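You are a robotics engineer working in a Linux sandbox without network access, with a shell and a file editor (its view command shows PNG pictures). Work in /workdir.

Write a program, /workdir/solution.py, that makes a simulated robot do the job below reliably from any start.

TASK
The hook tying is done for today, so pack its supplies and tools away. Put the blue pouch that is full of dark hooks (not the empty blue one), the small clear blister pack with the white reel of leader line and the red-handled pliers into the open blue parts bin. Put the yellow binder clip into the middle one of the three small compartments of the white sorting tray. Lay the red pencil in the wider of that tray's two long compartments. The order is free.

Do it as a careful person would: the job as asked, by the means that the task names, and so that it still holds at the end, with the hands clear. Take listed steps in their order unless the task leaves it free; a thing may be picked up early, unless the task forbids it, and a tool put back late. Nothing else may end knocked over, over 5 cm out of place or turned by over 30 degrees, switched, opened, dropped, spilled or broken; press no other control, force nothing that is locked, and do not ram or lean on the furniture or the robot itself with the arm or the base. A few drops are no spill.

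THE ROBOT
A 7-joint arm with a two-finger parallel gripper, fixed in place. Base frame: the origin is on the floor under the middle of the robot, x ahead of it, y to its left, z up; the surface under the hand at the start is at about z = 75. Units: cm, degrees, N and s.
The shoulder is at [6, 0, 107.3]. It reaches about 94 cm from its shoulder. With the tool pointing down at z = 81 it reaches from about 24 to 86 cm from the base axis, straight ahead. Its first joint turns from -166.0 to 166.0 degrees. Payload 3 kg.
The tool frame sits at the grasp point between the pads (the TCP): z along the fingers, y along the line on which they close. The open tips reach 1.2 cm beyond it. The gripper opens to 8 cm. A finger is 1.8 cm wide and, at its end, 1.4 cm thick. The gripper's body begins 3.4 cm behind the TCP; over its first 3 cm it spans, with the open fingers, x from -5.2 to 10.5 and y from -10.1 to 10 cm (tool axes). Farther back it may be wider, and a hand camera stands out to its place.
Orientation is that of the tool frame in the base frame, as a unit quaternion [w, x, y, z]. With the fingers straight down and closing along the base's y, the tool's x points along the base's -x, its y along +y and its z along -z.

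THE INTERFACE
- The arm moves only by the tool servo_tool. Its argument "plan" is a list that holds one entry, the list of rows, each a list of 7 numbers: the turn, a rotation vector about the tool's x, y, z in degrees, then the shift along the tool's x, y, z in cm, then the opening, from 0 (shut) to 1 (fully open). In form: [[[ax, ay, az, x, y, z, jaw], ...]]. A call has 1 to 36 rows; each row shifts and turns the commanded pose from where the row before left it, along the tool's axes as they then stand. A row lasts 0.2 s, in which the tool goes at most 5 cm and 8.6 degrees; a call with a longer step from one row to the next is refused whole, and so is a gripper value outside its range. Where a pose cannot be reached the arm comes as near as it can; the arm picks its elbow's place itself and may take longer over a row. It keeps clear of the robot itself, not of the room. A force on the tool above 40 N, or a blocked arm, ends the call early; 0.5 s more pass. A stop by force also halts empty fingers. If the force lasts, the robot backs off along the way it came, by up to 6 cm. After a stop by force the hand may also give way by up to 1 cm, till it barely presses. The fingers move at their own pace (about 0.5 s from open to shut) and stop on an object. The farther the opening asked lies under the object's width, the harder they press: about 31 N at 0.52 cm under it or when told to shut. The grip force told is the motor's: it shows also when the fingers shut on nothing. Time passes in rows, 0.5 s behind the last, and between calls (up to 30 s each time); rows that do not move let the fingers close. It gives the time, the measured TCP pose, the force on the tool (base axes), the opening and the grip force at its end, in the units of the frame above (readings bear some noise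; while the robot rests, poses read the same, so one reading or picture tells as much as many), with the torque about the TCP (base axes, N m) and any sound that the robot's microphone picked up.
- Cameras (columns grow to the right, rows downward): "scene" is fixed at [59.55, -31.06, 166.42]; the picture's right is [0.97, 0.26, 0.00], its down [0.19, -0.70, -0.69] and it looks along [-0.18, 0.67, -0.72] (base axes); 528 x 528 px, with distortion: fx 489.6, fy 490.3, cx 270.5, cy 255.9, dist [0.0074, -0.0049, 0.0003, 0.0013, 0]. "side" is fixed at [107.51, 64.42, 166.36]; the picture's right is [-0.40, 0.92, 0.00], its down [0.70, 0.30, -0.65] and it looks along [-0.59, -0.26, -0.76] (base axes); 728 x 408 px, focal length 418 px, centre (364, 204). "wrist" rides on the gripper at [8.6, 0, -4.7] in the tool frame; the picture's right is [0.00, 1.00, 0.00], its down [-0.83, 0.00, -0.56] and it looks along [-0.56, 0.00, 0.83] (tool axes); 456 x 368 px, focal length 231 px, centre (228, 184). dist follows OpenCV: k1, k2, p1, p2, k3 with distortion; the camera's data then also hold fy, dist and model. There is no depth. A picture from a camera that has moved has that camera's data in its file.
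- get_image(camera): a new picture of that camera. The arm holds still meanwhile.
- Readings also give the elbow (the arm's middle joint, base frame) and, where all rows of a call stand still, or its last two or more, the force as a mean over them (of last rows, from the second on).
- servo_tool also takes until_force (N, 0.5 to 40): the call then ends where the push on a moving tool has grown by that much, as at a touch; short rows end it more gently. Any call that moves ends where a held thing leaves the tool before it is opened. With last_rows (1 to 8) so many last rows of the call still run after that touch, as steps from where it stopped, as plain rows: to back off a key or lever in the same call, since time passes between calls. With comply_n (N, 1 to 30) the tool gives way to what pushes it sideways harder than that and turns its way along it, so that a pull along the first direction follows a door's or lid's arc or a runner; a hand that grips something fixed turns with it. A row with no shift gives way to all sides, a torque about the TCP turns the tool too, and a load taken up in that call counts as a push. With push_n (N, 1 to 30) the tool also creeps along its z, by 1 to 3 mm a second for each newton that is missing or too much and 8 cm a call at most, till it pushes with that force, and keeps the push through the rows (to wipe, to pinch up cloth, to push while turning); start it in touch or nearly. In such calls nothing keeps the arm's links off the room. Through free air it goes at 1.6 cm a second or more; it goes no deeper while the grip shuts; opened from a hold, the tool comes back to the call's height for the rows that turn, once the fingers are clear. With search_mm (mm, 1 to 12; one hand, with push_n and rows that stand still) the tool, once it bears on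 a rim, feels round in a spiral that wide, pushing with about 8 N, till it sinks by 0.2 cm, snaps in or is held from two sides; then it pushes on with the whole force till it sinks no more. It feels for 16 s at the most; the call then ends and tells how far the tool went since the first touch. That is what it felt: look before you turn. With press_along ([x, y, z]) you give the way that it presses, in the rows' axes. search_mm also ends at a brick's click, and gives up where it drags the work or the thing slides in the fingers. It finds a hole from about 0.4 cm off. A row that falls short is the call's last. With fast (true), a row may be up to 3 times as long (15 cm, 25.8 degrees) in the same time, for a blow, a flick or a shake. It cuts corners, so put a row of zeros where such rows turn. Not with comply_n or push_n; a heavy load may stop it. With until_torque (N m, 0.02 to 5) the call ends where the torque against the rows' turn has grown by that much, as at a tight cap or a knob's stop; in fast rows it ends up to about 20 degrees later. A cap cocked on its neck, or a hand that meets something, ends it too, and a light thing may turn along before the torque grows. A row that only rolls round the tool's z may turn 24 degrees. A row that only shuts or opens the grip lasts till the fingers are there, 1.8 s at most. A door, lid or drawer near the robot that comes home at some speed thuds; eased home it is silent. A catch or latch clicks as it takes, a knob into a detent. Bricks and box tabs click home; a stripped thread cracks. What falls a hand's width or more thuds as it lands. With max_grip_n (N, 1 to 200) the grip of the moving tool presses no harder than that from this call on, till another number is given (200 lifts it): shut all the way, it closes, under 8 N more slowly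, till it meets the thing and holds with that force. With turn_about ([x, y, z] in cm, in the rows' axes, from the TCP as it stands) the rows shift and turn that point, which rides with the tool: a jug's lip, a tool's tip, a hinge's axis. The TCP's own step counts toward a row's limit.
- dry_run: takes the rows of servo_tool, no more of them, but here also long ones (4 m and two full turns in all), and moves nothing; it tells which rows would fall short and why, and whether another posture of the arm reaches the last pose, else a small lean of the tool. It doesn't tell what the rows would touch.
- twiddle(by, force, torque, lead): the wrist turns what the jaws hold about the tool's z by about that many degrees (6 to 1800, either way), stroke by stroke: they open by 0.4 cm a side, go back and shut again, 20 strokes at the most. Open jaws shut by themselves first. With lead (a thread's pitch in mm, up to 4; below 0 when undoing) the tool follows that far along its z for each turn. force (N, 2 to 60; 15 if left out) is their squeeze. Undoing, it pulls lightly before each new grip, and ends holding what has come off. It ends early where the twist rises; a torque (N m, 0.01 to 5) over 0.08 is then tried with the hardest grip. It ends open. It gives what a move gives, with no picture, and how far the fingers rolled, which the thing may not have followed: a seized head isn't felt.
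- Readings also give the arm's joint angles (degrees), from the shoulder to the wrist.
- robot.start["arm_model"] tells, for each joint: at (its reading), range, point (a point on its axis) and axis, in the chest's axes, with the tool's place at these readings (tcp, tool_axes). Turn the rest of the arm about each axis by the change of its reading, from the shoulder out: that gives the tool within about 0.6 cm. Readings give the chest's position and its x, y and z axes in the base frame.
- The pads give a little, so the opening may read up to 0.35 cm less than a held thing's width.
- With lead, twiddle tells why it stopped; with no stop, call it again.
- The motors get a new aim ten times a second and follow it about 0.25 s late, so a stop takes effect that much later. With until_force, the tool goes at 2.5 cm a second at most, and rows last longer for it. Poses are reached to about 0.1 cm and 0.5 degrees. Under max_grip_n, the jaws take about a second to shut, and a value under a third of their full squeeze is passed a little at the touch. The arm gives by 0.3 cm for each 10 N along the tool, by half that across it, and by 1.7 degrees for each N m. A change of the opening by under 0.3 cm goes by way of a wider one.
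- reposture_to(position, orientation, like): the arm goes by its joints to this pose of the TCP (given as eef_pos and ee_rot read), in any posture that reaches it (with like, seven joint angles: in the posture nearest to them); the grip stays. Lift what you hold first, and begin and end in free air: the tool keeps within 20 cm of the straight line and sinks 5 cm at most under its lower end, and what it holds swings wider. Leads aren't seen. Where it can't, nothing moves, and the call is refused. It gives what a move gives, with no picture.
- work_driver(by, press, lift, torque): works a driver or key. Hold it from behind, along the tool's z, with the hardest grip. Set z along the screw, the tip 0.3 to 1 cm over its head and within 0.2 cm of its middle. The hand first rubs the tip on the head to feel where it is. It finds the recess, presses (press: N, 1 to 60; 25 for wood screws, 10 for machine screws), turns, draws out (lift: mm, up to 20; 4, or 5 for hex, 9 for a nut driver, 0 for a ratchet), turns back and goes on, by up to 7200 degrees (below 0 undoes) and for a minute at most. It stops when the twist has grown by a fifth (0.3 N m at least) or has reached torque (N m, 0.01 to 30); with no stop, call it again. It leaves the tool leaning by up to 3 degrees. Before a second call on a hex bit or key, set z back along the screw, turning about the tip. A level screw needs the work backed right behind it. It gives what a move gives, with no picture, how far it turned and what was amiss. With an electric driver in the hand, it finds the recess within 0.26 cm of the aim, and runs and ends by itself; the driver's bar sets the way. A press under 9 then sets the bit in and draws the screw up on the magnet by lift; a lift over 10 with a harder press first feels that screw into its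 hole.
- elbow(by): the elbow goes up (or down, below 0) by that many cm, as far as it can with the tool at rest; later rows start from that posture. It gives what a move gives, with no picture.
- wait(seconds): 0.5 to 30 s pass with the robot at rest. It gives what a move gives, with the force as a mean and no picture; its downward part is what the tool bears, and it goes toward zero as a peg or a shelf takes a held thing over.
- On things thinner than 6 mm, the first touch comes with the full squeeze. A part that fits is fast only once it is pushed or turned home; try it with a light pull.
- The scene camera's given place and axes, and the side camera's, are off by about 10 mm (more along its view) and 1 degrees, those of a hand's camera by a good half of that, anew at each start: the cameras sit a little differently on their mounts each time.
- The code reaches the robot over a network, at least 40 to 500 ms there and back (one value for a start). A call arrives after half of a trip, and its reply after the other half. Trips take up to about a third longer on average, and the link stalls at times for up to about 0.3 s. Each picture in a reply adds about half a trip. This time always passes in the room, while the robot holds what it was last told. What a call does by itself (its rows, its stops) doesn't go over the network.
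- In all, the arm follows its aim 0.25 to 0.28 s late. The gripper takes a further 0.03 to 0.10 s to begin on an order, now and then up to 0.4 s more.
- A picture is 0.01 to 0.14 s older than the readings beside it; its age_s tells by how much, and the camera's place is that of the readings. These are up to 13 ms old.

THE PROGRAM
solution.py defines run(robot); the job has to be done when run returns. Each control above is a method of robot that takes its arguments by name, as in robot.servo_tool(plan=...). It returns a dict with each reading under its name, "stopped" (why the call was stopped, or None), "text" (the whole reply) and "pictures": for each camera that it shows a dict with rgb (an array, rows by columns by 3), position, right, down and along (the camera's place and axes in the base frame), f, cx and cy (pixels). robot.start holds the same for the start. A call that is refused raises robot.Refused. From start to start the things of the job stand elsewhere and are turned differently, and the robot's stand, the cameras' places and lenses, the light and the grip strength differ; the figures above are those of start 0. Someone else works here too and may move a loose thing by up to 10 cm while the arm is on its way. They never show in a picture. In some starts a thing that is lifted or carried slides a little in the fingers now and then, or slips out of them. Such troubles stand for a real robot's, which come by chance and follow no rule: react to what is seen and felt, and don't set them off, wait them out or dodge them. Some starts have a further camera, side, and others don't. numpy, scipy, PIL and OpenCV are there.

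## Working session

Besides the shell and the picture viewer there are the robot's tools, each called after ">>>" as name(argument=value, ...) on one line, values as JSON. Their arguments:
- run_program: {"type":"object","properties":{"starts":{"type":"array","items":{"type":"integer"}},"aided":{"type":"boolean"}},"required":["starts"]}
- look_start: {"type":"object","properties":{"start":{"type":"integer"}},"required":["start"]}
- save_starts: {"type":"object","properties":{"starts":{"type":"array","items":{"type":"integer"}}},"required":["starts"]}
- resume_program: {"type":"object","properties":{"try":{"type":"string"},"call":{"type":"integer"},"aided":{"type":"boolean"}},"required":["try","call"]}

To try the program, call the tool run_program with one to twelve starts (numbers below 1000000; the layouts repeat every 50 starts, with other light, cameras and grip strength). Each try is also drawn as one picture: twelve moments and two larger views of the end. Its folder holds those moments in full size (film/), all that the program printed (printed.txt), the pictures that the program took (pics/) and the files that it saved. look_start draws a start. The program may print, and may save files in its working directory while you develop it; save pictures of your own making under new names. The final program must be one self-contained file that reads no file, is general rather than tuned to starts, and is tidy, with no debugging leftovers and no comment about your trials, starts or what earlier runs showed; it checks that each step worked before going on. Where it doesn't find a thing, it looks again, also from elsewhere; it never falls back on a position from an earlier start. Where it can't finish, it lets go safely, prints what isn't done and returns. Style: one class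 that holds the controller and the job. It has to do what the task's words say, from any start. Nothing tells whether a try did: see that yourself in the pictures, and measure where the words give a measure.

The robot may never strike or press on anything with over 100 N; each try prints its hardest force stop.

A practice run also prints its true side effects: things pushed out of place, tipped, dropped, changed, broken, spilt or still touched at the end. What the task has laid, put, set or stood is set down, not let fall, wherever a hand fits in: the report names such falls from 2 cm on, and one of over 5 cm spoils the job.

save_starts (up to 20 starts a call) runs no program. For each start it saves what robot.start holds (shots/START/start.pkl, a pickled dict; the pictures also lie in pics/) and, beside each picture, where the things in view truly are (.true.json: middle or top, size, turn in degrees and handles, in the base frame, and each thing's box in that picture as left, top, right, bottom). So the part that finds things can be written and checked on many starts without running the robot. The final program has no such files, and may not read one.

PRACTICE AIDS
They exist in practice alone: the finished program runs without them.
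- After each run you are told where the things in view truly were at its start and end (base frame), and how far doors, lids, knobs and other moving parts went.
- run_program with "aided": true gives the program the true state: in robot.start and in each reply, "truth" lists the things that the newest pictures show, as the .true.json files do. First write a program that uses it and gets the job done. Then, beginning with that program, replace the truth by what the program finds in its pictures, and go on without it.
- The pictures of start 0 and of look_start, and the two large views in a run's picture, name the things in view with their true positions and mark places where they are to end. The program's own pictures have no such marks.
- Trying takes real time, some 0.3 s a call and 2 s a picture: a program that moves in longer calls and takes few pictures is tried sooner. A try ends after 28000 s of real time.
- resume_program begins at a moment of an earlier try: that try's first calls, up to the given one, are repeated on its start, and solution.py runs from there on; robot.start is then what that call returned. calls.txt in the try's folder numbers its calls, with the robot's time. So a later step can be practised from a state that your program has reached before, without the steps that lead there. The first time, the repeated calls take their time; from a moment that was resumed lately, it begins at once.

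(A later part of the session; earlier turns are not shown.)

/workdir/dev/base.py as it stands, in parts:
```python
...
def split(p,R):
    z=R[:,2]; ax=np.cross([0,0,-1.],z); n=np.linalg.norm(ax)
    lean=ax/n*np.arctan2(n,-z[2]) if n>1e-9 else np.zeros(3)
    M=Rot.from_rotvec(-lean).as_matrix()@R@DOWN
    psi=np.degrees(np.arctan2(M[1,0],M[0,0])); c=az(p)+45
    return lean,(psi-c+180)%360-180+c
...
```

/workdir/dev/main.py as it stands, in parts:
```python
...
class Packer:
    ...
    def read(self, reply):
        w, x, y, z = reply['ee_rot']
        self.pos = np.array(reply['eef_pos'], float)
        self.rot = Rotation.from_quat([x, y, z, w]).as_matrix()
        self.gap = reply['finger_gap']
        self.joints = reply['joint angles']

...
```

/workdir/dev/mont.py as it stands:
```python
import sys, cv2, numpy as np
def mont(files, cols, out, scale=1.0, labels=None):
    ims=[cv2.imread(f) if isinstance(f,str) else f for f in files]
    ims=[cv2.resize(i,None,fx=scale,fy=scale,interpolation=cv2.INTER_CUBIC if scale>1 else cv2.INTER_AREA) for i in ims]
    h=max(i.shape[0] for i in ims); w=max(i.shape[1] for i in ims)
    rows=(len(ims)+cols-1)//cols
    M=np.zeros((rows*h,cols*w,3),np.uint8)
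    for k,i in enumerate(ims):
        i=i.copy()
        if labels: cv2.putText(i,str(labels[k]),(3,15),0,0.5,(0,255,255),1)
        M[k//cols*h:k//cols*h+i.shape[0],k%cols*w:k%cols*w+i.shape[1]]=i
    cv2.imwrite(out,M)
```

```bash
cd /workdir; sed -n 380,720p dev/main.py
```

```text
                    hull = cv2.convexHull(self.project(view, part).astype(np.int32))
                    cv2.fillConvexPoly(hidden, hull, 1)
            hidden[-12:] = 1
            if self.covered is not None:
                hidden[self.covered] = 1
            pad = 15 if self.mount.any() else 45
            maps[cv2.dilate(hidden, np.ones((pad, pad), np.uint8)) > 0] = blank
        return view

    def snap(self, camera='wrist'):
        picture = self.robot.get_image(camera=camera)['pictures'][camera]
        return self.view_of(picture, camera == 'wrist')

    def camera_of(self, view, mount=None):
        """Place and axes of a view's camera, corrected for how it sits on the wrist."""
        if not view.on_wrist:
            return view.eye, view.axes
        mount = self.mount if mount is None else mount
        return (view.eye + mount[:3] @ view.axes,
                Rotation.from_rotvec(mount[3:], degrees=True).as_matrix() @ view.axes)

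    def project(self, view, points):
        eye, axes = self.camera_of(view)
        q = (points - eye) @ axes.T
        xy = q[..., :2] / np.maximum(q[..., 2:], 1e-3)
        if view.dist is not None:
            rr = np.minimum((xy ** 2).sum(-1, keepdims=True), 1.0)
            xy = xy * (1 + rr * (view.dist[0] + rr * (view.dist[1] + rr * view.dist[4])))
        return np.clip(xy * view.focal + view.centre, -5000, 5000)

    def sample(self, view, points):
        """The view's colour classes at points in space."""
        pixels = np.clip(self.project(view, points), 0, np.array(view.maps.shape[1::-1]) - 1.001)
        whole = pixels.astype(int)
        col, row = whole[..., 0], whole[..., 1]
        part = (pixels - whole).astype(np.float32)
        a, b = part[..., :1], part[..., 1:]
        return ((view.maps[row, col] * (1 - a) + view.maps[row, col + 1] * a) * (1 - b)
                + (view.maps[row + 1, col] * (1 - a) + view.maps[row + 1, col + 1] * a) * b)

    # ------------------------------------------------------------------ finding things

    @staticmethod
    @functools.lru_cache(maxsize=None)
    def appearance(name, swing):
        """How a thing looks: groups of (colour class, weight, points in its frame)."""
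        step = 0.5 if name in ('bin', 'tray') else 0.3 if name == 'pouch' else 0.15
        grid = lattice(-16.5, 16.5, -16.5, 16.5, 0, 0, step)
        x, y = grid[:, 0], grid[:, 1]

        def box(x0, x1, y0, y1):
            return np.maximum(np.maximum(x0 - x, x - x1), np.maximum(y0 - y, y - y1))

        def band(colour, weight, distance, near, far, z):
            return colour, weight, grid[(distance > near) & (distance <= far)] + (0, 0, z)

        def patch(colour, weight, distance, z, inner=9.0, outer=0.9):
            return [band(colour, weight, distance, -inner, 0, z),
                    band(colour, -weight, distance, 0, outer, z)]

        if name == 'bin':
            rim = box(-7.5, 7.5, -11.8, 11.8)
            return [band(BLUE, 1.0, rim, -9, 0, 12.5), band(BLUE, -1.0, rim, 0, 2.5, 12.5)]
        if name == 'tray':
            return patch(LIGHT, 1.0, box(-13, 13, -8.5, 8.5), 3.4, outer=2.0)
        if name == 'pliers':
            along, out, _ = (np.c_[x - PIVOT, np.abs(y), 0 * x] @ spin(2, -swing) + (PIVOT, 0, 0)).T
            across = np.abs(out - np.interp(along, *HANDLE_LINE))
            handles = np.maximum(across - HANDLE_RADIUS, np.abs(along + 3.5) - 5.1)
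            head = box(3.2, 8.3, -0.75, 0.75)
            return [*patch(RED, 0.8, handles, 0.9), band(LIGHT, 0.2, head, -9, 0, 1.0),
                    band(RED, -0.5, head, -9, 0, 1.0)]
        if name == 'pack':
            card, reel = box(-3.1, 3.1, -4.4, 4.4), np.hypot(x, y)
            return [band(LIGHT, 0.8, card, -1.0, 0, 0.3), band(SOLID, -1.0, card, 0, 1.0, 0.3),
                    band(LIGHT, 0.2, reel, -1, 1.8, 1.7)]
        if name == 'pouch':
            lump = np.hypot(x, y)
            return [band(BLUE, 0.8, lump, 2.8, 5.2, 1.0), band(BLUE, -0.8, lump, 8.0, 9.5, 1.0),
                    band(HOOKS, 0.45, lump, -1, 2.8, 1.6), band(BLUE, -0.55, lump, -1, 2.2, 1.6)]
        if name == 'clip':
            wires, beside = box(1.7, 3.4, -0.8, 0.8), box(-3.4, 3.4, -3.4, 3.4)
            beside[(box(-1.7, 1.7, -1.9, 1.9) < 0) | (box(0, 4, -1.2, 1.2) < 0)] = 9
            return [*patch(YELLOW, 0.9, box(-1.13, 1.13, -1.3, 1.3), 0.9),
                    band(THIN, 0.3, wires, -9, 0, 1.0), band(THIN, -0.3, beside, -9, 0, 1.0)]
        return patch(RED, 1.1, box(-6.7, 6.7, -0.35, 0.35), 0.4, outer=1.0)

    def search(self, name, view, centre, radius, rest=TABLE):
        """The best few (score, pose) for a thing within a radius of a point, in one view."""
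        groups = self.appearance(name, self.swing)
        step = 0.6 if name in ('bin', 'tray') else 0.4 if name == 'pouch' else 0.25
        half = int(max(np.hypot(*p[:, :2].T).max() for _, _, p in groups) / step) + 2
        size = fft.next_fast_len(2 * (int(radius / step) + half), real=True)
        u, v = np.meshgrid(*[(np.arange(size) - size // 2) * step] * 2)
        height = rest + groups[0][2][0, 2]
        maps = self.sample(view, np.dstack([u + centre[0], v + centre[1], np.full(u.shape, height)]))
        used = sorted({colour for colour, _, _ in groups} | {UNSEEN})
        spectra = fft.rfft2(maps[..., used].transpose(2, 0, 1))
        best, yaws = np.full(u.shape, -9.0), np.zeros(u.shape)
        period = {'pliers': 360, 'clip': 360, 'pouch': 1}.get(name, 180)
        for yaw in range(0, period, {'pencil': 4, 'clip': 15}.get(name, 7)):
            kernels = np.zeros((len(used), size, size), np.float32)
            for colour, weight, points in groups:
                col, row = -np.rint((points @ spin(2, yaw).T)[:, :2] / step).astype(int).T
                np.add.at(kernels[used.index(colour)], (row, col), weight / len(points))
                np.add.at(kernels[-1], (row, col), 0.6 * min(weight, 0) / len(points))
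            score = fft.irfft2((spectra * fft.rfft2(kernels)).sum(0), u.shape)
            yaws[score > best] = yaw
            best = np.maximum(best, score)
        best[np.hypot(u, v) > radius] = -9
        found = []
        for _ in range(3):
            at = np.unravel_index(best.argmax(), best.shape)
            found.append((best[at], np.array([u[at] + centre[0], v[at] + centre[1], rest, yaws[at]])))
            best[np.hypot(u - u[at], v - v[at]) < 0.6 * half * step + 2] = -9
        return found

    def refine(self, name, views, pose):
        """Fits a thing's look closely to some views, and its height if two show it; gives (score, pose)."""
        terms = []
        for view in views:
            groups = [(c, w, p[self.sample(view, to_base(p, pose))[:, UNSEEN] < 0.01], len(p))
                      for c, w, p in self.appearance(name, self.swing)]
            if all(len(p) > 0.4 * whole for _, _, p, whole in groups):
                terms.append((view, np.vstack([p for _, _, p, _ in groups]),
                              np.concatenate([np.full(len(p), c) for c, _, p, _ in groups]),
                              np.concatenate([np.full(len(p), w / len(p)) for _, w, p, _ in groups])))
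        if not terms:
            return 0.0, pose

        stiffness = 0.02 if len(terms) > 1 else 0.5

        def misfit(trial):
            scores = [self.sample(view, to_base(points, trial))[np.arange(len(points)), colours] @ weights
                      for view, points, colours, weights in terms]
            return stiffness * abs(trial[2] - pose[2]) + 1e-4 * abs(trial[3] - pose[3]) - np.mean(scores)

        simplex = np.vstack([pose, pose + np.diag([0.4, 0.4, 0.4, 4.0])])
        fit = minimize(misfit, pose, method='Nelder-Mead',
                       options=dict(initial_simplex=simplex, xatol=0.03, fatol=1e-3, maxfev=250))
        return -fit.fun, fit.x

    @staticmethod
    def outline(name):
        """Points on a container's upper edges, and their outward normals."""
        a, b, z, corner = (7.55, 11.8, 12.5, 1.5) if name == 'bin' else (13.0, 8.5, 3.4, 2.5)
        front = 6.9 if name == 'bin' else z
        sides = [(lattice(corner - a, a - corner, b, b, z, z, 0.7), (0, 1, 0)),
                 (lattice(corner - a, a - corner, -b, -b, front, front, 0.7), (0, -1, 0)),
                 (lattice(a, a, corner - b, b - corner, z, z, 0.7), (1, 0, 0)),
                 (lattice(-a, -a, corner - b, b - corner, z, z, 0.7), (-1, 0, 0))]
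        return (np.vstack([p for p, _ in sides]),
                np.vstack([np.tile(n, (len(p), 1)) for p, n in sides]).astype(float))

    def edges(self, name, view, pose, reach):
        """Looks for a container's edge across each outline point: rays, and which are seen and found."""
        points, normals = self.outline(name)
        t = np.arange(-reach - 0.4, reach + 0.41, 0.04)
        lines = to_base(points[:, None] + normals[:, None] * t[:, None], pose)
        maps = self.sample(view, lines)
        profile = maps[..., BLUE if name == 'bin' else GREY]
        drop = -np.gradient(cv2.GaussianBlur(profile, (0, 0), 2, sigmaY=0.01), axis=1) / 0.04
        peak = (drop * (np.abs(t) <= reach)).argmax(1)
        strength = drop[np.arange(len(peak)), peak]
        weights = np.clip(drop - 0.4 * strength[:, None], 0, None) * (np.abs(t - t[peak, None]) < 0.4) + 1e-9
        spots = (lines * weights[..., None]).sum(1) / weights.sum(1)[:, None]
        eye, axes = self.camera_of(view)
        to_eye = to_local(eye, pose) - points
        overhang = 0.2 if name == 'tray' else -0.05
        seen = (maps[..., UNSEEN].max(1) < 0.01) & ((to_eye * normals).sum(1) < overhang * to_eye[:, 2])
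        return (spots - eye) @ axes.T, seen, seen & (strength > 0.35)

    def fit_container(self, name, views, pose, calibrate=False):
        """Fits the bin's or tray's edges to views, if asked with the wrist camera's mount; till that
        is known, the height may give a little. Gives (share of the edges in sight that fit, pose)."""
        points, normals = self.outline(name)
        pose = np.array([pose[0], pose[1], TABLE, pose[3]])
        stiffness = (0.01, 0.01, 10.0 if calibrate or self.mount.any() else 0.05, 0.01)
        for reach in (2.0, 1.2, 0.7, 0.4):
            sightings = [self.edges(name, view, pose, reach) for view in views]
            before = np.array([pose[0], pose[1], TABLE, pose[3]])

            def offsets(x):
                out = []
                for view, (rays, _, found) in zip(views, sightings):
                    eye, axes = self.camera_of(view, x[4:] if calibrate else self.mount)
                    rays = rays[found] @ axes
                    spots = eye + rays * ((x[2] + points[found, 2] - eye[2]) / rays[:, 2])[:, None]
                    out.append(((to_local(spots, x[:4]) - points[found]) * normals[found]).sum(1))
                return np.concatenate([*out, stiffness * (x[:4] - before), 0.05 * x[4:]])

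            guess = np.r_[pose, self.mount if calibrate else []]
            fit = least_squares(offsets, guess, loss='cauchy', f_scale=reach / 8)
            pose = fit.x[:4]
            if calibrate:
                self.mount = fit.x[4:]
        fitting = np.abs(fit.fun[:-len(guess)]) < 0.3
        facing = np.vstack([normals[found] for _, _, found in sightings])[fitting]
        if np.abs(facing).sum(0)[:2].min() < 5 or abs(pose[2] - TABLE) > 3:
            return 0.0, pose
        return fitting.sum() / sum(seen.sum() for _, seen, _ in sightings), pose

    def divider_contrast(self, view, pose):
        """How clearly the tray's two short dividers show where this pose puts them."""
        strip = lattice(-6.0, 6.0, -6.0, -1.5, 3.0, 3.0, 0.15)
        grey = self.sample(view, to_base(strip, pose))[:, GREY].reshape(-1, len(np.unique(strip[:, 0])))
        slope = np.abs(np.gradient(np.median(grey, 0)))
        near = np.abs(np.abs(np.unique(strip[:, 0])) - 3.9) < 0.9
        return slope[near].mean() / 0.15

    def match(self, name, view, centre, radius, rest=TABLE):
        """The best (score, pose) of a thing near a point, in a close view; notes how it lies."""
        results = []
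        for swing in SWINGS if name == 'pliers' else (self.swing,):
            self.swing = swing
            results += [(*self.fit(name, view, pose), swing) if score > 0.2 else (0.0, pose, swing)
                        for score, pose in self.search(name, view, centre, radius, rest)[:2]
                        if not self.claimed(name, pose)]
            if any(score > 0.85 for score, _, _ in results):
                break
        score, pose, self.swing = max(results, key=lambda result: result[0], default=(0.0, centre, self.swing))
        return score, pose

    def fit(self, name, view, pose):
        """Improves a rough pose; a container is also tried the other way round."""
        if name == 'bin':
            return max((self.fit_container(name, [view], pose + (0, 0, 0, turn)) for turn in (0, 180)),
                       key=lambda result: result[0])
        if name == 'tray':
            score, pose = self.fit_container(name, [view], pose)
            sides = [(self.divider_contrast(view, p), p) for p in (pose, pose + (0, 0, 0, 180))]
            (other, _), (contrast, pose) = sorted(sides, key=lambda side: side[0])
            return score * (contrast > max(0.12, 3 * other)), pose
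        return self.refine(name, [view], pose)

    def find_tall_things(self, views, centre):
        """Blocks for light things near a point that stand as high as the hand's body.
        A column holds one if it is seen light, all the way up, from every side."""
        step = 0.5
        u, v = np.meshgrid(*[np.arange(-24, 24.1, step)] * 2)
        misses, votes, top_views = np.zeros(u.shape), np.zeros(u.shape), np.zeros(u.shape)
        for view, z in itertools.product(views, (3.0, 6.0, 9.0, 11.6)):
            maps = self.sample(view, np.dstack([u + centre[0], v + centre[1], np.full(u.shape, TABLE + z)]))
            seen = maps[..., UNSEEN] < 0.01
            light = cv2.morphologyEx(maps[..., LIGHT], cv2.MORPH_CLOSE, np.ones((3, 3), np.uint8))
            misses += seen & (light < 0.3)
            votes += seen
            top_views += seen * (z > 10)
        filled = ((misses <= 0.04 * votes) & (top_views >= 3)).astype(np.uint8)
        blocks = []
        for contour in cv2.findContours(filled, cv2.RETR_EXTERNAL, cv2.CHAIN_APPROX_NONE)[0]:
            (col, row), (a, b), yaw = cv2.minAreaRect(contour)
            if cv2.contourArea(contour) * step ** 2 > 9:
                a, b = (a + 2) * step / 2, (b + 2) * step / 2
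                pose = np.array([centre[0] - 24 + col * step, centre[1] - 24 + row * step, TABLE, yaw])
                blocks.append((pose, (-a, a, -b, b, 12.6)))
        return blocks

    def sweep(self):
        """Looks over the table from above and with the fixed cameras; gives (view, its middle, radius)."""
        scene = self.robot.start['pictures']['scene']
        along = np.array(scene['along'])
        middle = bearing(scene['position'] + along * (TABLE - scene['position'][2]) / along[2])
        angles = middle + np.array([-24, 4, 32, 60])
        if bearing(self.pos) > angles.mean():
            angles = angles[::-1]
        views = []
        for angle in angles:
            spot = polar(60, angle, TABLE)
            views.append((self.look_at(spot, 48, 28, angle + 90), spot, 38))
        fixed = [camera for camera in self.robot.start['pictures'] if camera != 'wrist']
        return views + [(self.snap(camera), polar(58, middle + 12, TABLE), 62) for camera in fixed]

    def claimed(self, name, pose):
        """Whether a place lies on another thing that could be mistaken for this one."""
        others = [(self.where[other], other) for other in LOOKALIKES.get(name, ()) if other in self.where]
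        return any((np.abs(to_local(pose[:3], at)[:2]) < np.abs(BLOCKS[other])[:, :4].max(0)[1::2] + 0.5).all()
                   for at, other in others)

    def candidates(self, name, views):
        """Likely poses of a thing in wide views, the best first."""
        found = [(score - 0.1 * (not view.on_wrist), pose) for view, spot, radius in views
                 for score, pose in self.search(name, view, spot, radius) if score > 0.35]
        distinct = []
        for _, pose in sorted(found, key=lambda item: -item[0]):
            if (28 < np.hypot(*(pose[:3] - SHOULDER)[:2]) < 98 and not self.claimed(name, pose)
                    and all(np.hypot(*(pose - p)[:2]) > 8 for p in distinct)):
                distinct.append(pose)
        return distinct[:3]

    def inspect(self, name, guess):
        """Looks closely near a guess, if need be from other sides too; tells if the thing is there."""
        distance = {'bin': 36, 'tray': 29, 'pouch': 29}.get(name, 26)
        yaw = None
        for tilt in (CAMERA_TILT, 15, CAMERA_TILT, 15):
            view = self.look_at(np.array([*guess[:2], TABLE]), distance + 3 * (tilt < 20), tilt, yaw)
            score, pose = self.match(name, view, guess, 14)
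            if score < 0.3 and yaw is not None:
                return False
            if score > SURE[name] and np.hypot(*(pose - guess)[:2]) < 5:
                self.close_view, self.where[name] = view, pose
                return True
            if score > 0.3 and np.hypot(*(pose - guess)[:2]) >= 5:
                guess = pose
            else:
                yaw = self.state_of(*self.aim)[5]
                yaw += 80 if yaw < bearing(guess) + 45 else -80
        return False

    def find(self, name):
        """Finds a thing where it was last seen, else wherever the wide views show it; tells if it did."""
        def guesses():
            if name in self.where:
                yield self.where[name]
            yield from self.candidates(name, self.overview)
            self.overview = self.sweep()
            yield from self.candidates(name, self.overview)

        tried = []
        for guess in guesses():
            if sum(np.hypot(*(guess - other)[:2]) < 4 for other in tried) < 2:
                tried.append(guess)
                if self.attempt(self.inspect, name, guess):
                    return True
        return False

    def require(self, name):
        if not self.find(name):
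            raise RuntimeError(f'could not find the {name}')
        return self.where[name]

    def survey(self):
        """Finds the containers and the things, and calibrates the wrist camera on the tray."""
        self.overview = self.sweep()
        tray = self.require('tray')
        views = [self.close_view] + [view for view, _, _ in self.overview if view.on_wrist]
        views += [self.look_at(tray, 28, 12, bearing(tray) + turn) for turn in (170, -10)]
        self.where['tray'] = self.fit_container('tray', views, tray, calibrate=True)[1]
        for name in ('bin', *GOALS):
            for pose in self.candidates(name, self.overview)[:1]:
                self.where[name] = pose
```

```bash
cd /workdir; sed -n 720,1070p dev/main.py
```

```text
                self.where[name] = pose
        pouch = self.require('pouch')
        outward = spin(2, bearing(pouch))
        views = [self.close_view] + [view for view, _, _ in self.overview if view.on_wrist]
        for offset, tilt, turn in (((4, 15, 0), 25, 180), ((4, -15, 0), 25, 180), ((2, 0, 4), -8, 80),
                                   ((4, 0, 0), 0, 0), ((2, 0, 4), -8, -80)):
            views.append(self.look_at(pouch[:3] + outward @ offset, 42, tilt, bearing(pouch) + turn))
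        self.tall = self.find_tall_things(views, pouch)
        self.require('bin')
        return True

    # ------------------------------------------------------------------ choosing grips and places

    def straddles(self, name, x, heading, twist, opening):
        """Whether the open fingers, turned against a thing by a twist, come down clear of it."""
        if name == 'pliers':
            along, out, _ = spin(2, abs(twist)) @ (-0.9, opening / 2, 0) + (x, 0, 0)
            handle = np.interp(along, *HANDLE_LINE) + (PIVOT - along) * np.tan(np.radians(self.swing))
            return out > handle + HANDLE_RADIUS + 0.25
        tight = (name == 'clip' and opening < 4.0) or (name == 'pack' and heading % 180 == 0)
        return not (tight and twist)

    def grips(self, name):
        """Ways to take a thing, each with how much worse it is: the place along the thing, the hand's
        heading to it, the twist by which the closing fingers turn it, the hand's lean and its opening."""
        spots, headings, twists, openings = {0: 0}, {0: 0, 180: 0}, (0,), {FULL_GAP: 0}
        pitches, rolls = (0, 10, 20, -10), {0: 0}
        if name == 'pliers':
            spots, twists = {-1.5: 0, -0.3: 2, -2.8: 2, 0.8: 5, 1.8: 7}, (0, 15, -15, 30, -30)
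        elif name == 'pack':
            headings, twists, rolls = {90: 0, 270: 0, 0: 8, 180: 8}, (0, 15, -15), {0: 0, 6: 5, -6: 5}
        elif name == 'pouch':
            headings, pitches, rolls = dict.fromkeys(range(0, 360, 15), 0), (0, 8, 16), {0: 0, 6: 12, -6: 12}
        elif name == 'clip':
            twists, openings, rolls = (0, 20, -20), {4.6: 0, 3.6: 4}, {0: 0, 6: 3, -6: 3}
        else:
            spots, twists = {-6: 0, 6: 0, -4: 3, 4: 3, 0: 9}, (0, 15, -15, 30, -30, 45, -45)
            openings, pitches, rolls = {2.6: 0}, (0, 10, 20, 28, 35, -10), {0: 0, 6: 12, -6: 12}
        for x, heading, twist, opening, pitch, roll in itertools.product(
                spots, headings, twists, openings, pitches, rolls):
            failed = [(old.heading, old.twist) for old in self.tried[name] if old.x == x]
            if (heading, twist) not in failed and self.straddles(name, x, heading, twist, opening):
                cost = (spots[x] + headings[heading] + openings[opening] + rolls[roll]
                        + abs(twist) / 5 + abs(pitch) / 6 + 4 * len(failed))
                if name == 'pencil':
                    cost += 0.5 * (x * (heading - 90) > 0)
                    opening += abs(twist) / 25
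                yield cost, SimpleNamespace(x=x, heading=heading, twist=twist, pitch=pitch, roll=roll,
                                            opening=opening)

    def resting(self, name):
        """A thing's pose, at the height of the table or of the part of the tray that it lies on."""
        pose = self.where[name]
        x0, x1, y0, y1, _ = BLOCKS[name][0]
        under = to_base(lattice(0.7 * x0, 0.7 * x1, 0.5 * y0, 0.5 * y1, 0, 0, 0.2), pose)
        tray = np.array([(*self.where['tray'], *block) for block in BLOCKS['tray']])
        return np.array([*pose[:2], self.ground(under, tray, 0.0).max(), pose[3]])

    def grip_pose(self, grip, pose):
        """The tool's pose for a grip on a thing, with the fingertips on what the thing rests on."""
        rot = self.hand(pose[3] + grip.heading + grip.twist, grip.pitch, grip.roll)
        pos = to_base((grip.x, 0, 0), pose) - 0.75 * rot[:, 2]
        pos[2] = pose[2] - (np.vstack(self.finger_points(grip.opening)) @ rot[2]).min()
        return pos, rot

    def load_of(self, name, grip):
        """Points of a thing in the tool's frame, once the fingers have squared it up."""
        if name == 'pouch':
            return lattice(-5.0, 5.0, -3.5, 3.5, 0.0, 6.0, 1.8) @ spin(1, grip.pitch)
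        square = SimpleNamespace(**{**vars(grip), 'twist': 0})
        pos, rot = self.grip_pose(square, np.zeros(4))
        points = np.vstack([lattice(x0, x1, y0, y1, z, z, 1.0)
                            for x0, x1, y0, y1, top in BLOCKS[name] for z in (0, top)])
        return (points - pos) @ rot

    def choose_grip(self, name):
        """The best grip that is in reach, keeps clear and allows putting the thing away, or None."""
        pose, blocks = self.resting(name), self.obstacles(name)
        options = []
        for cost, grip in self.grips(name):
            pos, rot = self.grip_pose(grip, pose)
            if self.reachable(pos, rot) and self.reachable(pos + (0, 0, HOVER), rot):
                options.append((cost + max(0.0, 1.5 - self.spare_reach(pos, rot)), grip, pos, rot))
        clear = []
        for cost, grip, pos, rot in sorted(options, key=lambda option: option[0]):
            if len(clear) >= 12 and cost > sorted(c for c, _ in clear)[11]:
                break
            if grip.twist and self.lowest(pos, rot, self.load_of(name, grip), blocks, 0.0) > pos[2] + 1.0:
                continue
            points = np.vstack([self.body + (0, 0, 0.4), *self.finger_points(grip.opening)])
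            for margin, penalty in ((2.0, 0), (1.1, 3), (0.5, 9)):
                if self.lowest(pos, rot, points, blocks, margin) < pos[2] + 0.3:
                    clear.append((cost + penalty, grip))
                    break
        for _, grip in sorted(clear, key=lambda option: option[0])[:12]:
            if self.choose_place(name, grip) is not None:
                return grip
        return None

    def choose_drag(self, name):
        """The tool's pose with the shut fingertips on a thing, and the shift that gives it most room."""
        pose, blocks = self.resting(name), self.obstacles(name)
        x0, x1, y0, y1, height = BLOCKS[name][0]
        outline = to_base(lattice(x0, x1, y0, y1, 0, 0, 0.4), pose)

        def crowding(shift):
            way = [self.ground(outline + part * shift, blocks, margin) - pose[2]
                   for part, margin in [(0.3, 0), (0.6, 0)] + [(1, margin) for margin in np.arange(0, 8, 0.5)]]
            far = max(0.0, np.hypot(*(pose[:3] + shift - SHOULDER)[:2]) - 75)
            return np.maximum(way, 0).mean(1) @ np.r_[20, 20, 20, np.ones(15)] + far

        shift = min((spin(2, angle)[:, 0] * length for angle in range(0, 360, 20) for length in (1, 2, 4.5)),
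                    key=crowding)
        points = np.vstack([self.body, *self.finger_points(0.0)])
        options = []
        for spot, yaw, pitch in itertools.product(DRAG_SPOTS[name], range(0, 360, 20), (0, -15, -25, 20, 40)):
            rot = self.hand(yaw, pitch)
            tip = to_base((*spot, 0.15), pose)
            pos = tip - TIP * rot[:, 2] + (0, 0, 0.9 * abs(rot[2, 0]))
            behind = pose[:3] - 3 * shift / np.linalg.norm(shift)
            options.append((np.linalg.norm(tip - behind) + abs(pitch) / 10, pos, rot))
        for _, pos, rot in sorted(options, key=lambda option: option[0]):
            if all(self.reachable(at, rot) and self.lowest(at, rot, points, blocks, 0.4) < at[2] + 0.4 * height
                   for at in (pos, pos + shift, pos + (0, 0, HOVER))):
                return pos, rot, shift
        raise RuntimeError(f'there is no room to get at the {name}')

    def choose_place(self, name, grip):
        """The tool's pose that brings a held thing lowest into its compartment, or None."""
        container, (x0, x1, y0, y1) = GOALS[name]
        home, blocks, load = self.where[container], self.obstacles(name), self.load_of(name, grip)
        width, play = HOLDS[name]
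        points = np.vstack([self.body, *self.finger_points(np.mean(width) + play),
                            load if name != 'pouch' else np.empty((0, 3))])
        if container == 'bin':
            shifts = list(itertools.product((0, 1.3, -1.3), (-0.5, -2.5)))
            leans = itertools.product((0, 10, -10, 20, -20), (0, 10, -10))
        else:
            shifts = [(0, 0)]
            leans = itertools.product((0, 5, -5, 9, -9, 12, -12, 20), {0, -grip.roll})
        best = None
        for heading, (pitch, roll) in itertools.product((0, 90, 180, 270), leans):
            rot = self.hand(home[3] + heading, grip.pitch + pitch, grip.roll + roll)
            spread = load @ rot.T @ spin(2, home[3])
            low, high = spread.min(0), spread.max(0)
            for shift in shifts:
                at = np.array([(x0 + x1) / 2 + shift[0], (y0 + y1) / 2 + shift[1], 8.0]) - (low + high) / 2
                room = min(*(at + low)[:2] - (x0, y0), *(x1, y1) - (at + high)[:2])
                pos = to_base(at, home)
                if room < 0.6 or self.spare_reach(pos, rot) < -2:
                    continue
                margin = 0.4 if container == 'tray' else 0.7
                pos[2] = self.lowest(pos, rot, points, blocks, margin) + 0.4 * margin
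                cost = (pos[2] + spread[:, 2].mean() + (abs(pitch) + abs(roll)) / (40 if name == 'pencil' else 8)
                        + 0.5 * np.hypot(*shift) / 1.3 * (name != 'pack') + max(0.0, 1.8 - room)
                        + 0.004 * abs(self.state_of(pos, rot)[5] - bearing(pos) - 45))
                if (best is None or cost < best[0]) and self.reachable(pos, rot) and \
                        self.reachable(pos + (0, 0, 10), rot) and pos[2] < TABLE + BLOCKS[container][0][4] + 2:
                    best = (cost, pos, rot)
        return None if best is None else best[1:]

    # ------------------------------------------------------------------ the job

    def confirm(self, name):
        """A picture that shows a thing still lying where it was found."""
        view, pose = self.snap(), self.where[name]
        score, now = self.refine(name, [view], pose)
        if score < 0.6 * SURE[name] or np.hypot(*(now - pose)[:2]) > 2.5 or abs(now[3] - pose[3]) > 15:
            raise RuntimeError(f'the {name} did not stay in place')
        return view

    def pick(self, name, grip):
        """Comes down on a thing, making sure on the way that it is still there, and lifts it."""
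        pos, rot = self.grip_pose(grip, self.resting(name))
        self.jaw = grip.opening
        self.travel(pos + (0, 0, HOVER), rot)
        self.where[name] = self.refine(name, [self.close_view, self.confirm(name)], self.where[name])[1]
        pos, rot = self.grip_pose(grip, self.resting(name))
        pos[2] += CLEARANCE[name]
        self.taken_from = (pos, rot)
        self.move(pos + (0, 0, 3.3), rot, speed=10.0)
        self.confirm(name)
        self.tried[name].append(grip)
        touched = self.move(pos + (0, 0, 0.9), until_force=TOUCH) or self.move(pos, speed=1.0, until_force=TOUCH)
        if self.pos[2] > pos[2] + (3.0 if name == 'pouch' else 0.8):
            raise RuntimeError(f'a finger landed on something beside the {name}')
        if name == 'pouch':
            self.press()
        elif touched:
            self.rise(CLEARANCE[name])
        elif not -0.04 < self.pos[2] - pos[2] < 0.06:
            self.rise(pos[2] - self.pos[2], until_force=TOUCH)
        self.set_jaw(0.0, max_grip_n=SQUEEZE.get(name, 200))
        self.check_hold(name)
        self.load = self.load_of(name, grip)
        self.rise(2.0, speed=4.0)
        if name == 'pouch':
            self.rise(6.0, speed=6.0)
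            self.covered = self.snap().maps[..., BLUE] > 0.3
        self.check_hold(name)
        self.tried[name].clear()

    def drag_free(self, name):
        """Presses lightly on a thing that leaves no room for a grip, and draws it a little way out."""
        pos, rot, shift = self.choose_drag(name)
        self.jaw = 0.0
        self.travel(pos + (0, 0, HOVER), rot)
        self.move(pos + (0, 0, 3.3), speed=10.0)
        if self.move(pos, speed=1.5, until_force=TOUCH):
            self.press()
        self.move(self.aim[0] + shift, speed=1.5, until_force=3 * PRESS)
        self.rise(2.0, speed=4.0)
        self.where[name][:2] += shift[:2] / 2
        self.tried[name].clear()

    def check_hold(self, name):
        least, most = HOLDS[name][0]
        if not least < self.gap < most:
            raise RuntimeError(f'no proper hold on the {name}')

    def deliver(self, name, grip):
        """Carries the held thing to its container, checks that this is still there and sets it down inside."""
        container = GOALS[name][0]
        rim = TABLE + BLOCKS[container][0][4]
        pos, rot = self.choose_place(name, grip)
        load = self.load
        hover = max(rim + 6.0, rim + 2.0 - (load @ rot[2]).min())
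        self.travel(np.array([*pos[:2], hover]), rot, skip=name)
        _, seen, found = self.edges(container, self.snap(), self.where[container], 0.5)
        if seen.sum() > 8 and found.sum() < 0.65 * seen.sum():
            raise RuntimeError(f'the {container} did not stay in place')
        self.check_hold(name)
        if self.move(pos, rot, speed=2.5, until_force=TOUCH):
            if self.pos[2] > max(rim - 1.0, pos[2] + 1.0):
                raise RuntimeError(f'something keeps the {name} from going in')
            self.rise(0.2)
        self.check_hold(name)
        self.let_go(name)
        self.where[name] = np.array([*(pos + rot @ load.mean(0))[:2], TABLE, 0.0])
        self.move(np.array([*pos[:2], hover]), speed=10.0)

    def let_go(self, name):
        self.load, self.covered = np.empty((0, 3)), None
        self.set_jaw(self.gap + HOLDS[name][1])

    def is_home(self, name, pose):
        """Whether a pose puts a thing's main part inside its compartment."""
        container, (x0, x1, y0, y1) = GOALS[name]
        half = {'pencil': 7.0, 'clip': 0.7}.get(name, 0.0)
        ends = to_local(to_base(lattice(-half, half, 0, 0, 0, 0, 7.0), pose), self.where[container])[:, :2]
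        return bool(((ends > (x0 + 0.1, y0 + 0.1)) & (ends < (x1 - 0.1, y1 - 0.1))).all())

    def shows_inside(self, name, view):
        """Whether a view of its container shows a thing in its compartment."""
        container, (x0, x1, y0, y1) = GOALS[name]
        if container == 'tray':
            score, pose = self.match(name, view, self.where[container], 11, TABLE + 0.4)
            return score > 0.35 and self.is_home(name, pose)
        colour, width, area = SIGNS[name]
        u, v = np.meshgrid(np.arange(x0, x1, 0.2), np.arange(y0, y1, 0.2))
        floor = self.sample(view, to_base(np.dstack([u, v, np.full(u.shape, 2.0)]), self.where[container]))
        disc = cv2.getStructuringElement(cv2.MORPH_ELLIPSE, (round(width / 0.2),) * 2)
        return cv2.morphologyEx(floor[..., colour].copy(), cv2.MORPH_OPEN, disc).sum() * 0.2 ** 2 > area

    def lies_in_place(self, name):
        """Looks into the container, if need be from other sides too, for the thing in its compartment."""
        container, (x0, x1, y0, y1) = GOALS[name]
        self.jaw = FULL_GAP
        yaw = None
        for tilt in (CAMERA_TILT, 26, CAMERA_TILT):
            middle = to_base(((x0 + x1) / 2, (y0 + y1) / 2, 0), self.where[container])
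            view = self.look_at(middle, 34 if container == 'bin' else 26, tilt, yaw)
            fitting, pose = self.match(container, view, self.where[container], 12)
            if fitting > 0.6:
                self.where[container] = pose
                if self.shows_inside(name, view):
                    return True
            yaw = self.state_of(*self.aim)[5]
            yaw += 70 if yaw < bearing(middle) + 45 else -70
        return False

    def put_back(self, name):
        pos, rot = self.taken_from
        self.rise(3.0, speed=5.0)
        self.travel(pos + (0, 0, 5.0), rot, skip=name)
        self.move(pos + (0, 0, 0.2), speed=2.0, until_force=TOUCH)

    def recover(self, name):
        """After a failed step: sets down what is still held, and lifts the open hand clear."""
        self.overview = []
        if len(self.load):
            self.set_jaw(0.0)
            if self.gap > HOLDS[name][0][0]:
                self.attempt(self.put_back, name)
            else:
                back = self.where[name][:2] - self.pos[:2]
                self.where[name][:2] = self.pos[:2] + back * 8.0 / max(np.hypot(*back), 8.0)
        if self.jaw == 0:
            self.let_go(name)
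        self.attempt(self.rise, 6.0)
        self.jaw = FULL_GAP

    def transfer(self, name):
        grip = self.choose_grip(name)
        if grip is None:
            self.drag_free(name)
            return False
        self.pick(name, grip)
        self.deliver(name, grip)
        return True

    def pack_away(self, name):
        """Tries till a thing is seen in its compartment; tells if it is."""
        for _ in range(ATTEMPTS):
            if not self.find(name) or self.is_home(name, self.where[name]):
                break
            if not self.attempt(self.transfer, name):
                self.recover(name)
                self.require(GOALS[name][0])
            elif self.lies_in_place(name):
                return True
        return self.lies_in_place(name)

    def attempt(self, step, *arguments):
        """Runs a step; if it meets trouble, says so and gives False."""
        try:
            return step(*arguments)
        except self.troubles as trouble:
            print(f'Trouble: {trouble}')
            return False

    def do_job(self):
        if self.attempt(self.survey) or self.attempt(self.survey):
            for name in [*GOALS] * 2:
                if name not in self.packed and self.attempt(self.pack_away, name):
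                    self.packed.add(name)
        self.attempt(self.travel, polar(50, bearing(self.pos), TABLE + 35), self.hand(self.state_of(*self.aim)[5]))
        missing = [name for name in GOALS if name not in self.packed]
        print('Not put away: ' + ', '.join(missing) if missing else 'Everything is put away.')


def run(robot):
    Packer(robot).do_job()
```

```bash
cd /workdir; cat dev/trailer.py; cat dev/t12.py; cat dev/sv2.py; cat dev/tr.sh dev/tb.sh; ls runs | tail -25
```

```text
# ---- development logging
import pickle as _pk, time as _tm, traceback as _tb
np.set_printoptions(precision=2, suppress=True, linewidth=200)
_F = None; _LOG = []; _D = [0]
def _fmt(v):
    if isinstance(v, SimpleNamespace): return 'V%d' % v.id if hasattr(v, 'id') else str({k: x for k, x in vars(v).items()})
    if isinstance(v, np.ndarray): return 'R' if v.shape == (3, 3) else str(v)
    if isinstance(v, (list, tuple)): return '(' + ','.join(_fmt(x) for x in v) + ')'
    if isinstance(v, (float, np.floating)): return '%.2f' % v
    return str(v)
def _w(s): _F.write('  ' * _D[0] + s + '\n'); _F.flush()
def _wrap(name, pre=False):
    f = getattr(Packer, name)
    def g(self, *a, **k):
        if pre: _w('> %s%s' % (name, _fmt(a)))
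        _D[0] += pre
        try: r = f(self, *a, **k)
        except Exception as e:
            _D[0] -= pre; _w('! %s %r' % (name, e)); raise
        _D[0] -= pre
        if not pre or r is not None: _w('%s%s = %s' % (name, '' if pre else _fmt(a), _fmt(r)))
        return r
    setattr(Packer, name, g)
class _Robot:
    def __init__(s, r): s.r = r; s.start = r.start; s.Refused = r.Refused; s.n = 0
    def __getattr__(s, k):
        def call(**a):
            o = getattr(s.r, k)(**a); s.n += 1
            if k == 'get_image': s.last = o
            elif 'eef_pos' in o:
                snd = [l for l in o['text'].split('\n') if 'sound' in l or 'heard' in l or 'reach' in l]
                _w(('' if k == 'servo_tool' else k + ' ') + '#%d t%.0f p%s g%.2f F%s T%s q%s %s %s' % (s.n, o['time_s'], o['eef_pos'], o['finger_gap'], o['ft_force'], o['torque'], [int(a) for a in o['joint angles']], (o['stopped'] or '')[:60], snd or ''))
            return o
        return call
def run(robot):
    global _F
    _F = open('trace.txt', 'w'); rb = _Robot(robot); snap = Packer.snap
    def snap2(self, camera='wrist'):
        v = snap(self, camera); v.id = len(_LOG); pic = dict(rb.last['pictures'][camera])
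        _LOG.append(dict(pic=pic, cam=camera, p=self.pos.copy(), R=self.rot.copy(), gap=self.gap, load=self.load.copy(), mount=self.mount.copy(), truth=rb.last.get('truth'), tag='#%d' % rb.n, where=dict(self.where)))
        return v
    Packer.snap = snap2
    for n in TRACE_PRE: _wrap(n, True)
    for n in TRACE: _wrap(n)
    t0 = _tm.process_time(); P = Packer(rb)
    try: MAIN(P)
    except Exception: _w(_tb.format_exc()); print(_tb.format_exc()[-600:])
    _w('mount %s cpu %.0f' % (P.mount, _tm.process_time() - t0))
    _pk.dump(_LOG, open('log.pkl', 'wb'))
TRACE_PRE = ['drag_free', 'find', 'pick', 'deliver', 'recover', 'lies_in_place', 'survey', 'sweep', 'choose_grip']
TRACE = ['match', 'find_tall_things', 'choose_place', 'shows_inside']
def MAIN(P): P.do_job()
from off import *
import glob
# planner on the layouts as the program saw them
seen=set()
for d in sorted(glob.glob('../runs/02[02]_*')+glob.glob('../runs/015_*')+glob.glob('../runs/013_*'))[int(sys.argv[1])::2]:
    L=pickle.load(open(d+'/log.pkl','rb')); l=[l for l in L if 'where' in l and len(l['where'])==7]
    if len(l)<8: continue
    W=l[7]['where']; P=Packer(); P.where={k:v.copy() for k,v in W.items()}
    c=[t for l in L for t in (l['truth'] or []) if t['name']=='milk carton'][0]
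    P.tall=[(np.r_[c['centre'][:2],75,c['yaw']],(-3.6,3.6,-3.6,3.6,12.6))]; out=[]
    for n in GOALS:
        g=P.choose_grip(n)
        if g is None: out.append(n+' NONE')
        elif g.twist or g.roll or abs(g.pitch)>10 or (n=='pliers' and g.x!=-1.5) or (n=='pack' and g.heading%180==0) or g.opening==3.6: out.append('%s x%s h%d t%d p%d r%d'%(n,g.x,g.heading,g.twist,g.pitch,g.roll))
        P.packed.add(n)
    if out: print(d.split('/')[-1],' | '.join(out),flush=True)
import sys,glob,pickle,cv2,numpy as np; sys.path.insert(0,'/workdir/dev')
from mont import mont
# sv2.py cols scale run:idx,idx run:idx ...
ims=[];labs=[]
for a in sys.argv[3:]:
    r,ii=a.split(':'); L=pickle.load(open('/workdir/runs/'+r+'/log.pkl','rb'))
    for k in [k for a in ii.split(',') for k in (range(int(a.split('-')[0]),int(a.split('-')[1])+1) if '-' in a else [int(a)]) if k<len(L)]:
        ims.append(cv2.resize(L[k]['pic']['rgb'][...,::-1].copy(),(456,368))); labs.append(r.replace('start','')+' V%d'%k)
mont(ims,int(sys.argv[1]),'/workdir/dev/a.png',scale=float(sys.argv[2]),labels=labs)
#!/bin/bash
# tr.sh run from to
sed 's/ T\[[^]]*\]//; s/((V.*38),(V[^=]*=/ =/; s/{.x.: \(.*\), .heading.: \(.*\), .twist.: \(.*\), .pitch.: \(.*\), .roll.: \(.*\), .opening[^}]*}/<\1 h\2 t\3 p\4 r\5>/; s/stopped in row [0-9]*: the force.*/TOUCH/; s/  */ /g' /workdir/runs/$1/trace.txt | cut -c1-${W:-160} | sed -n "${2:-1},${3:-\$}p"
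#!/bin/bash
# troubles in runs: tb.sh glob before after
for d in /workdir/runs/$1; do grep -B${2:-3} -A${3:-0} "passed its limit\|left the tool\|^! \|fell short" $d/trace.txt | grep -v "match\|choose_place\|^--\|left the tool; the commanded pose is now the measured one')" | sed "s/^/${d##*start}: /" | sed 's/ T\[[^]]*\]//; s/{.x.: \(.*\), .heading.: \(.*\), .twist.: \(.*\), .pitch.: \(.*\), .roll.: \(.*\), .opening[^}]*}/<\1 h\2 t\3 p\4 r\5>/; s/  */ /g; s/ q\[[^]]*\]//' | cut -c1-130; done
020_start15
020_start16
020_start17
020_start18
020_start19
020_start20
020_start21
020_start22
020_start23
020_start24
021_start12
021_start16
021_start17
021_start18
021_start68
022_start25
022_start26
022_start27
022_start28
022_start29
022_start30
022_start31
022_start32
022_start33
022_start34
```

```bash
cd /workdir; ls runs/022_start33 runs/022_start33/film; cat runs/022_start33/printed.txt; W=200 dev/tr.sh 022_start33 | grep -n -A22 "pick(pouch"
```

```text
runs/022_start33:
calls.txt
film
film.png
log.pkl
pics
printed.txt
solution.py
trace.txt

runs/022_start33/film:
00_0s.png
01_15s.png
02_35s.png
03_58s.png
04_80s.png
05_100s.png
06_122s.png
07_145s.png
08_177s.png
09_201s.png
10_239s.png
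11_283s.png
Trouble: the pack did not stay in place
Everything is put away.
109:> pick(pouch,{'spot': (0, 0), 'heading': 30, 'twist': 0, 'pitch': 0, 'roll': 0, 'opening': 8.0})
110- #82 t173 p[54.58, 55.79, 85.16] g8.00 F[-0.6, -0.1, 0.2] q[57, 49, -11, 76, 10, 54, 8] 
111- #84 t175 p[54.73, 55.81, 79.54] g8.00 F[1.1, 0.4, -0.5] q[56, 55, -10, 74, 10, 50, 10] 
112- #86 t177 p[54.72, 55.92, 77.18] g8.00 F[-0.4, 0.3, 0.7] q[57, 58, -11, 73, 12, 49, 9] TOUCH
113- #87 t179 p[54.77, 55.9, 77.13] g8.00 F[-0.4, 0.5, 3.7] q[56, 58, -11, 73, 12, 49, 9] 
114- #88 t185 p[54.75, 55.99, 77.14] g1.75 F[1.1, -0.7, 5.1] q[57, 58, -11, 73, 12, 48, 9] 
115- #89 t187 p[54.72, 55.93, 78.86] g1.54 F[-0.5, -0.2, 0.1] q[56, 56, -11, 74, 12, 50, 9] 
116- #90 t190 p[54.68, 55.88, 84.88] g1.44 F[0.0, 0.3, -1.0] q[57, 50, -11, 76, 10, 54, 10] 
117-> deliver(pouch,{'spot': (0, 0), 'heading': 30, 'twist': 0, 'pitch': 0, 'roll': 0, 'opening': 8.0})
118- choose_place(pouch,{'spot': (0, 0), 'heading': 30, 'twist': 0, 'pitch': 0, 'roll': 0, 'opening': 8.0}) = ([78.69 16.17 82.72],R)
119- #92 t195 p[78.65, 16.37, 95.37] g0.97 F[0.3, 0.7, -0.4] q[25, 44, -19, 72, 14, 65, -22] 
120- #94 t201 p[78.57, 16.19, 82.63] g0.96 F[0.9, -0.4, 0.7] q[24, 53, -16, 74, 16, 53, -23] 
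121- #95 t203 p[78.57, 16.19, 82.58] g4.97 F[0.6, 1.3, -0.3] q[24, 53, -16, 74, 16, 53, -23] 
122- #96 t205 p[78.57, 16.33, 95.36] g4.97 F[0.1, 0.3, 0.2] q[25, 43, -19, 73, 14, 65, -22] 
123-> lies_in_place(pouch)
124- #97 t209 p[79.07, 18.51, 100.14] g7.96 F[0.1, 0.4, -0.3] q[32, 51, -19, 55, -18, 82, -74] 
125- match(bin,V36,[ 79.86 13.96 74.94 208.11],12) = (1.00,[ 79.85 13.96 74.9 208.14])
126- shows_inside(pouch,V36) = True
127-lies_in_place = True
128-> find(clip)
129- #99 t213 p[23.56, 49.18, 92.12] g7.96 F[0.4, -0.1, 0.2] q[77, 24, -3, 105, -11, 81, -18] 
130- match(clip,V37,[ 24.27 44.32 75. 255. ],14) = (0.99,[ 24.36 44.1 75. 251.19])
131-find = True
```

```bash
cd /workdir; cat > dev/t13.py <<'E'
# crops round the pouch's start place in the last film frame
import sys,glob,pickle,cv2,numpy as np; sys.path.insert(0,'/workdir/dev')
from mont import mont
import json
d=glob.glob('/workdir/runs/022_start33')[0]
im=cv2.imread(d+'/film.png'); print(im.shape)
im=cv2.imread(sorted(glob.glob(d+'/film/*'))[-1]); print(im.shape)
E
python dev/t13.py; ls runs/022_start33/pics | head -5; ls runs/022_start33/pics | tail -5
```

```text
(1000, 1280, 3)
(400, 640, 3)
000_scene.json
000_scene.png
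000_side.json
000_side.png
000_wrist.json
151_wrist.png
160_wrist.json
160_wrist.png
165_wrist.json
165_wrist.png
```

View /workdir/runs/022_start33/film.png

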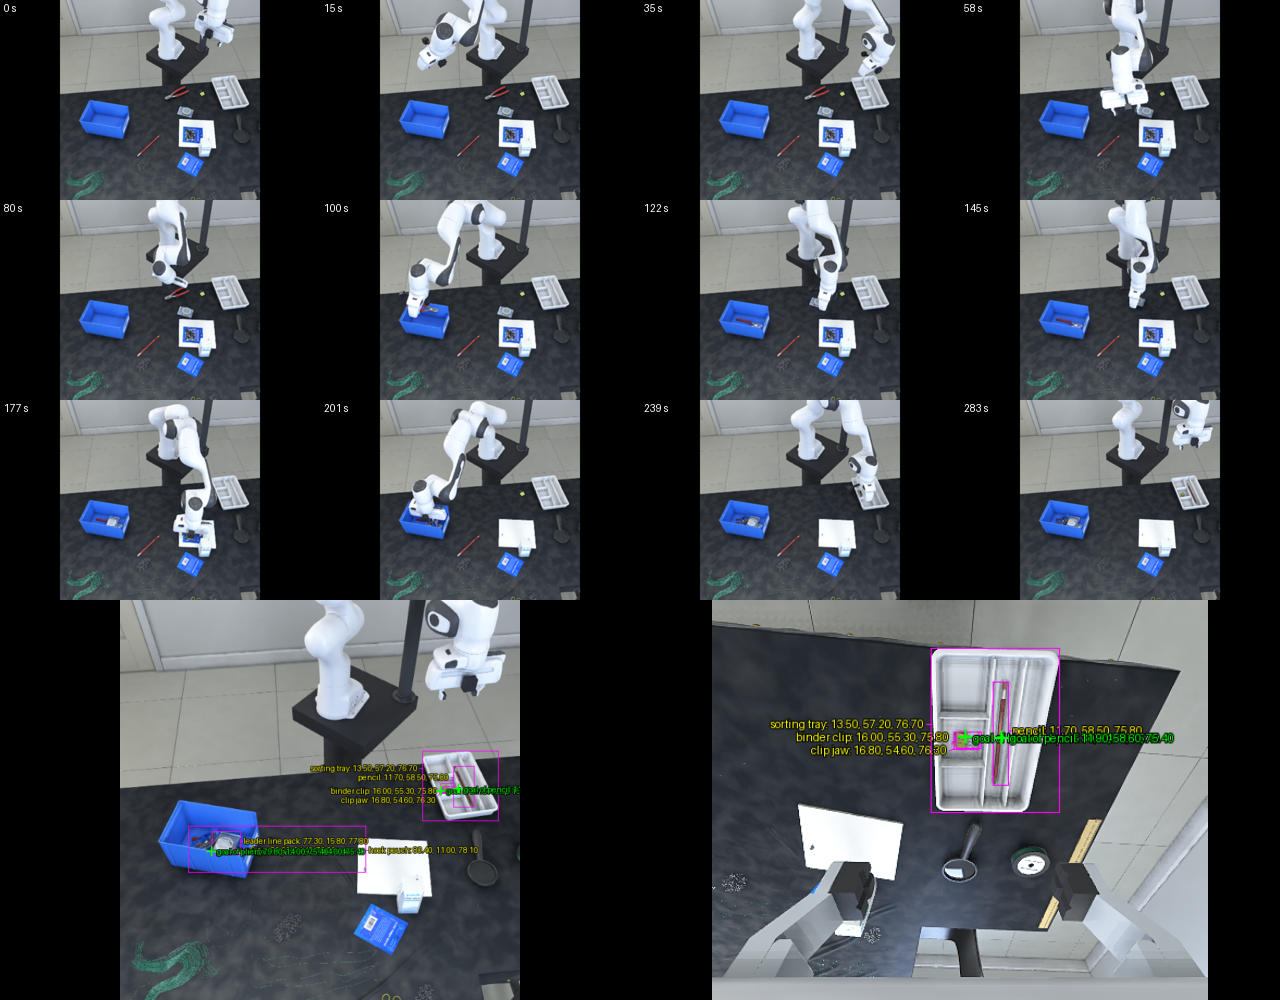

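```bash
cd /workdir; cat > dev/t13.py <<'E'
import sys,glob,pickle,numpy as np,re
for d in sorted(glob.glob('/workdir/runs/'+sys.argv[1])):
    try: L=pickle.load(open(d+'/log.pkl','rb'))
    except Exception: continue
    out=[]
    for i,l in enumerate(L):
        for t in l['truth'] or []:
            if t['name']=='hook pouch': out.append((i,t))
    if not out: continue
    T=open(d+'/trace.txt').read()
    m=re.findall(r"> pick\(pouch,.*?'heading': (\d+).*?'pitch': (-?\d+)",T)
    i,t=out[-1]; i0,t0=out[0]
    print(d.split('/')[-1],m,'start',t0.get('size'),t0.get('yaw'),'end',i,t.get('size'),t.get('centre'))
print(out[-1][1])
E
python dev/t13.py "02*"
```

```text
020_start15 [('210', '8')] start None None end 39 None [58.9, 11.2, 80.2]
020_start16 [('30', '0')] start None None end 46 None [73.8, 12.5, 78.7]
020_start17 [('210', '8')] start None None end 44 None [56.1, 38.1, 79.9]
020_start18 [] start None None end 63 None [57.5, 60.3, 76.0]
020_start19 [('210', '16')] start None None end 44 None [75.5, 19.5, 80.8]
020_start20 [('210', '16')] start None None end 44 None [72.0, 11.9, 79.9]
020_start21 [('300', '16')] start None None end 44 None [72.9, 26.5, 80.9]
020_start22 [('210', '16')] start None None end 43 None [71.8, 11.3, 80.1]
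020_start23 [('165', '8')] start None None end 39 None [56.5, -35.4, 80.4]
020_start24 [('210', '8')] start None None end 39 None [76.1, 15.2, 79.7]
021_start12 [] start None None end 15 None [56.8, -54.0, 76.0]
021_start16 [] start None None end 15 None [54.0, 49.7, 76.0]
021_start17 [] start None None end 15 None [54.0, 63.8, 76.0]
021_start18 [] start None None end 15 None [57.5, 60.3, 76.0]
021_start68 [] start None None end 15 None [57.5, 60.3, 76.0]
022_start25 [('195', '16')] start None None end 50 None [74.9, 22.0, 78.4]
022_start26 [('30', '0')] start None None end 41 None [66.8, 22.4, 80.5]
022_start27 [('195', '16')] start None None end 41 None [84.9, 11.3, 79.5]
022_start28 [('0', '0')] start None None end 47 None [64.6, -43.6, 79.8]
022_start29 [('210', '8')] start None None end 46 None [69.9, 14.5, 79.1]
022_start30 [('0', '0')] start None None end 41 None [62.3, -32.9, 79.6]
022_start31 [('210', '8')] start None None end 47 None [70.2, 25.7, 80.2]
022_start32 [('30', '0')] start None None end 78 None [64.1, 8.9, 77.9]
022_start33 [('30', '0')] start None None end 46 None [80.4, 11.0, 78.1]
022_start34 [('30', '0')] start None None end 46 None [70.4, 14.2, 77.8]
{'name': 'hook pouch', 'centre': [70.4, 14.2, 77.8], 'corners': [[73.1, 19.9, 75.5], [64.7, 17.2, 79.4], [67.8, 8.5, 80.1], [74.7, 9.8, 75.5]], 'top_z': 81.3}
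```

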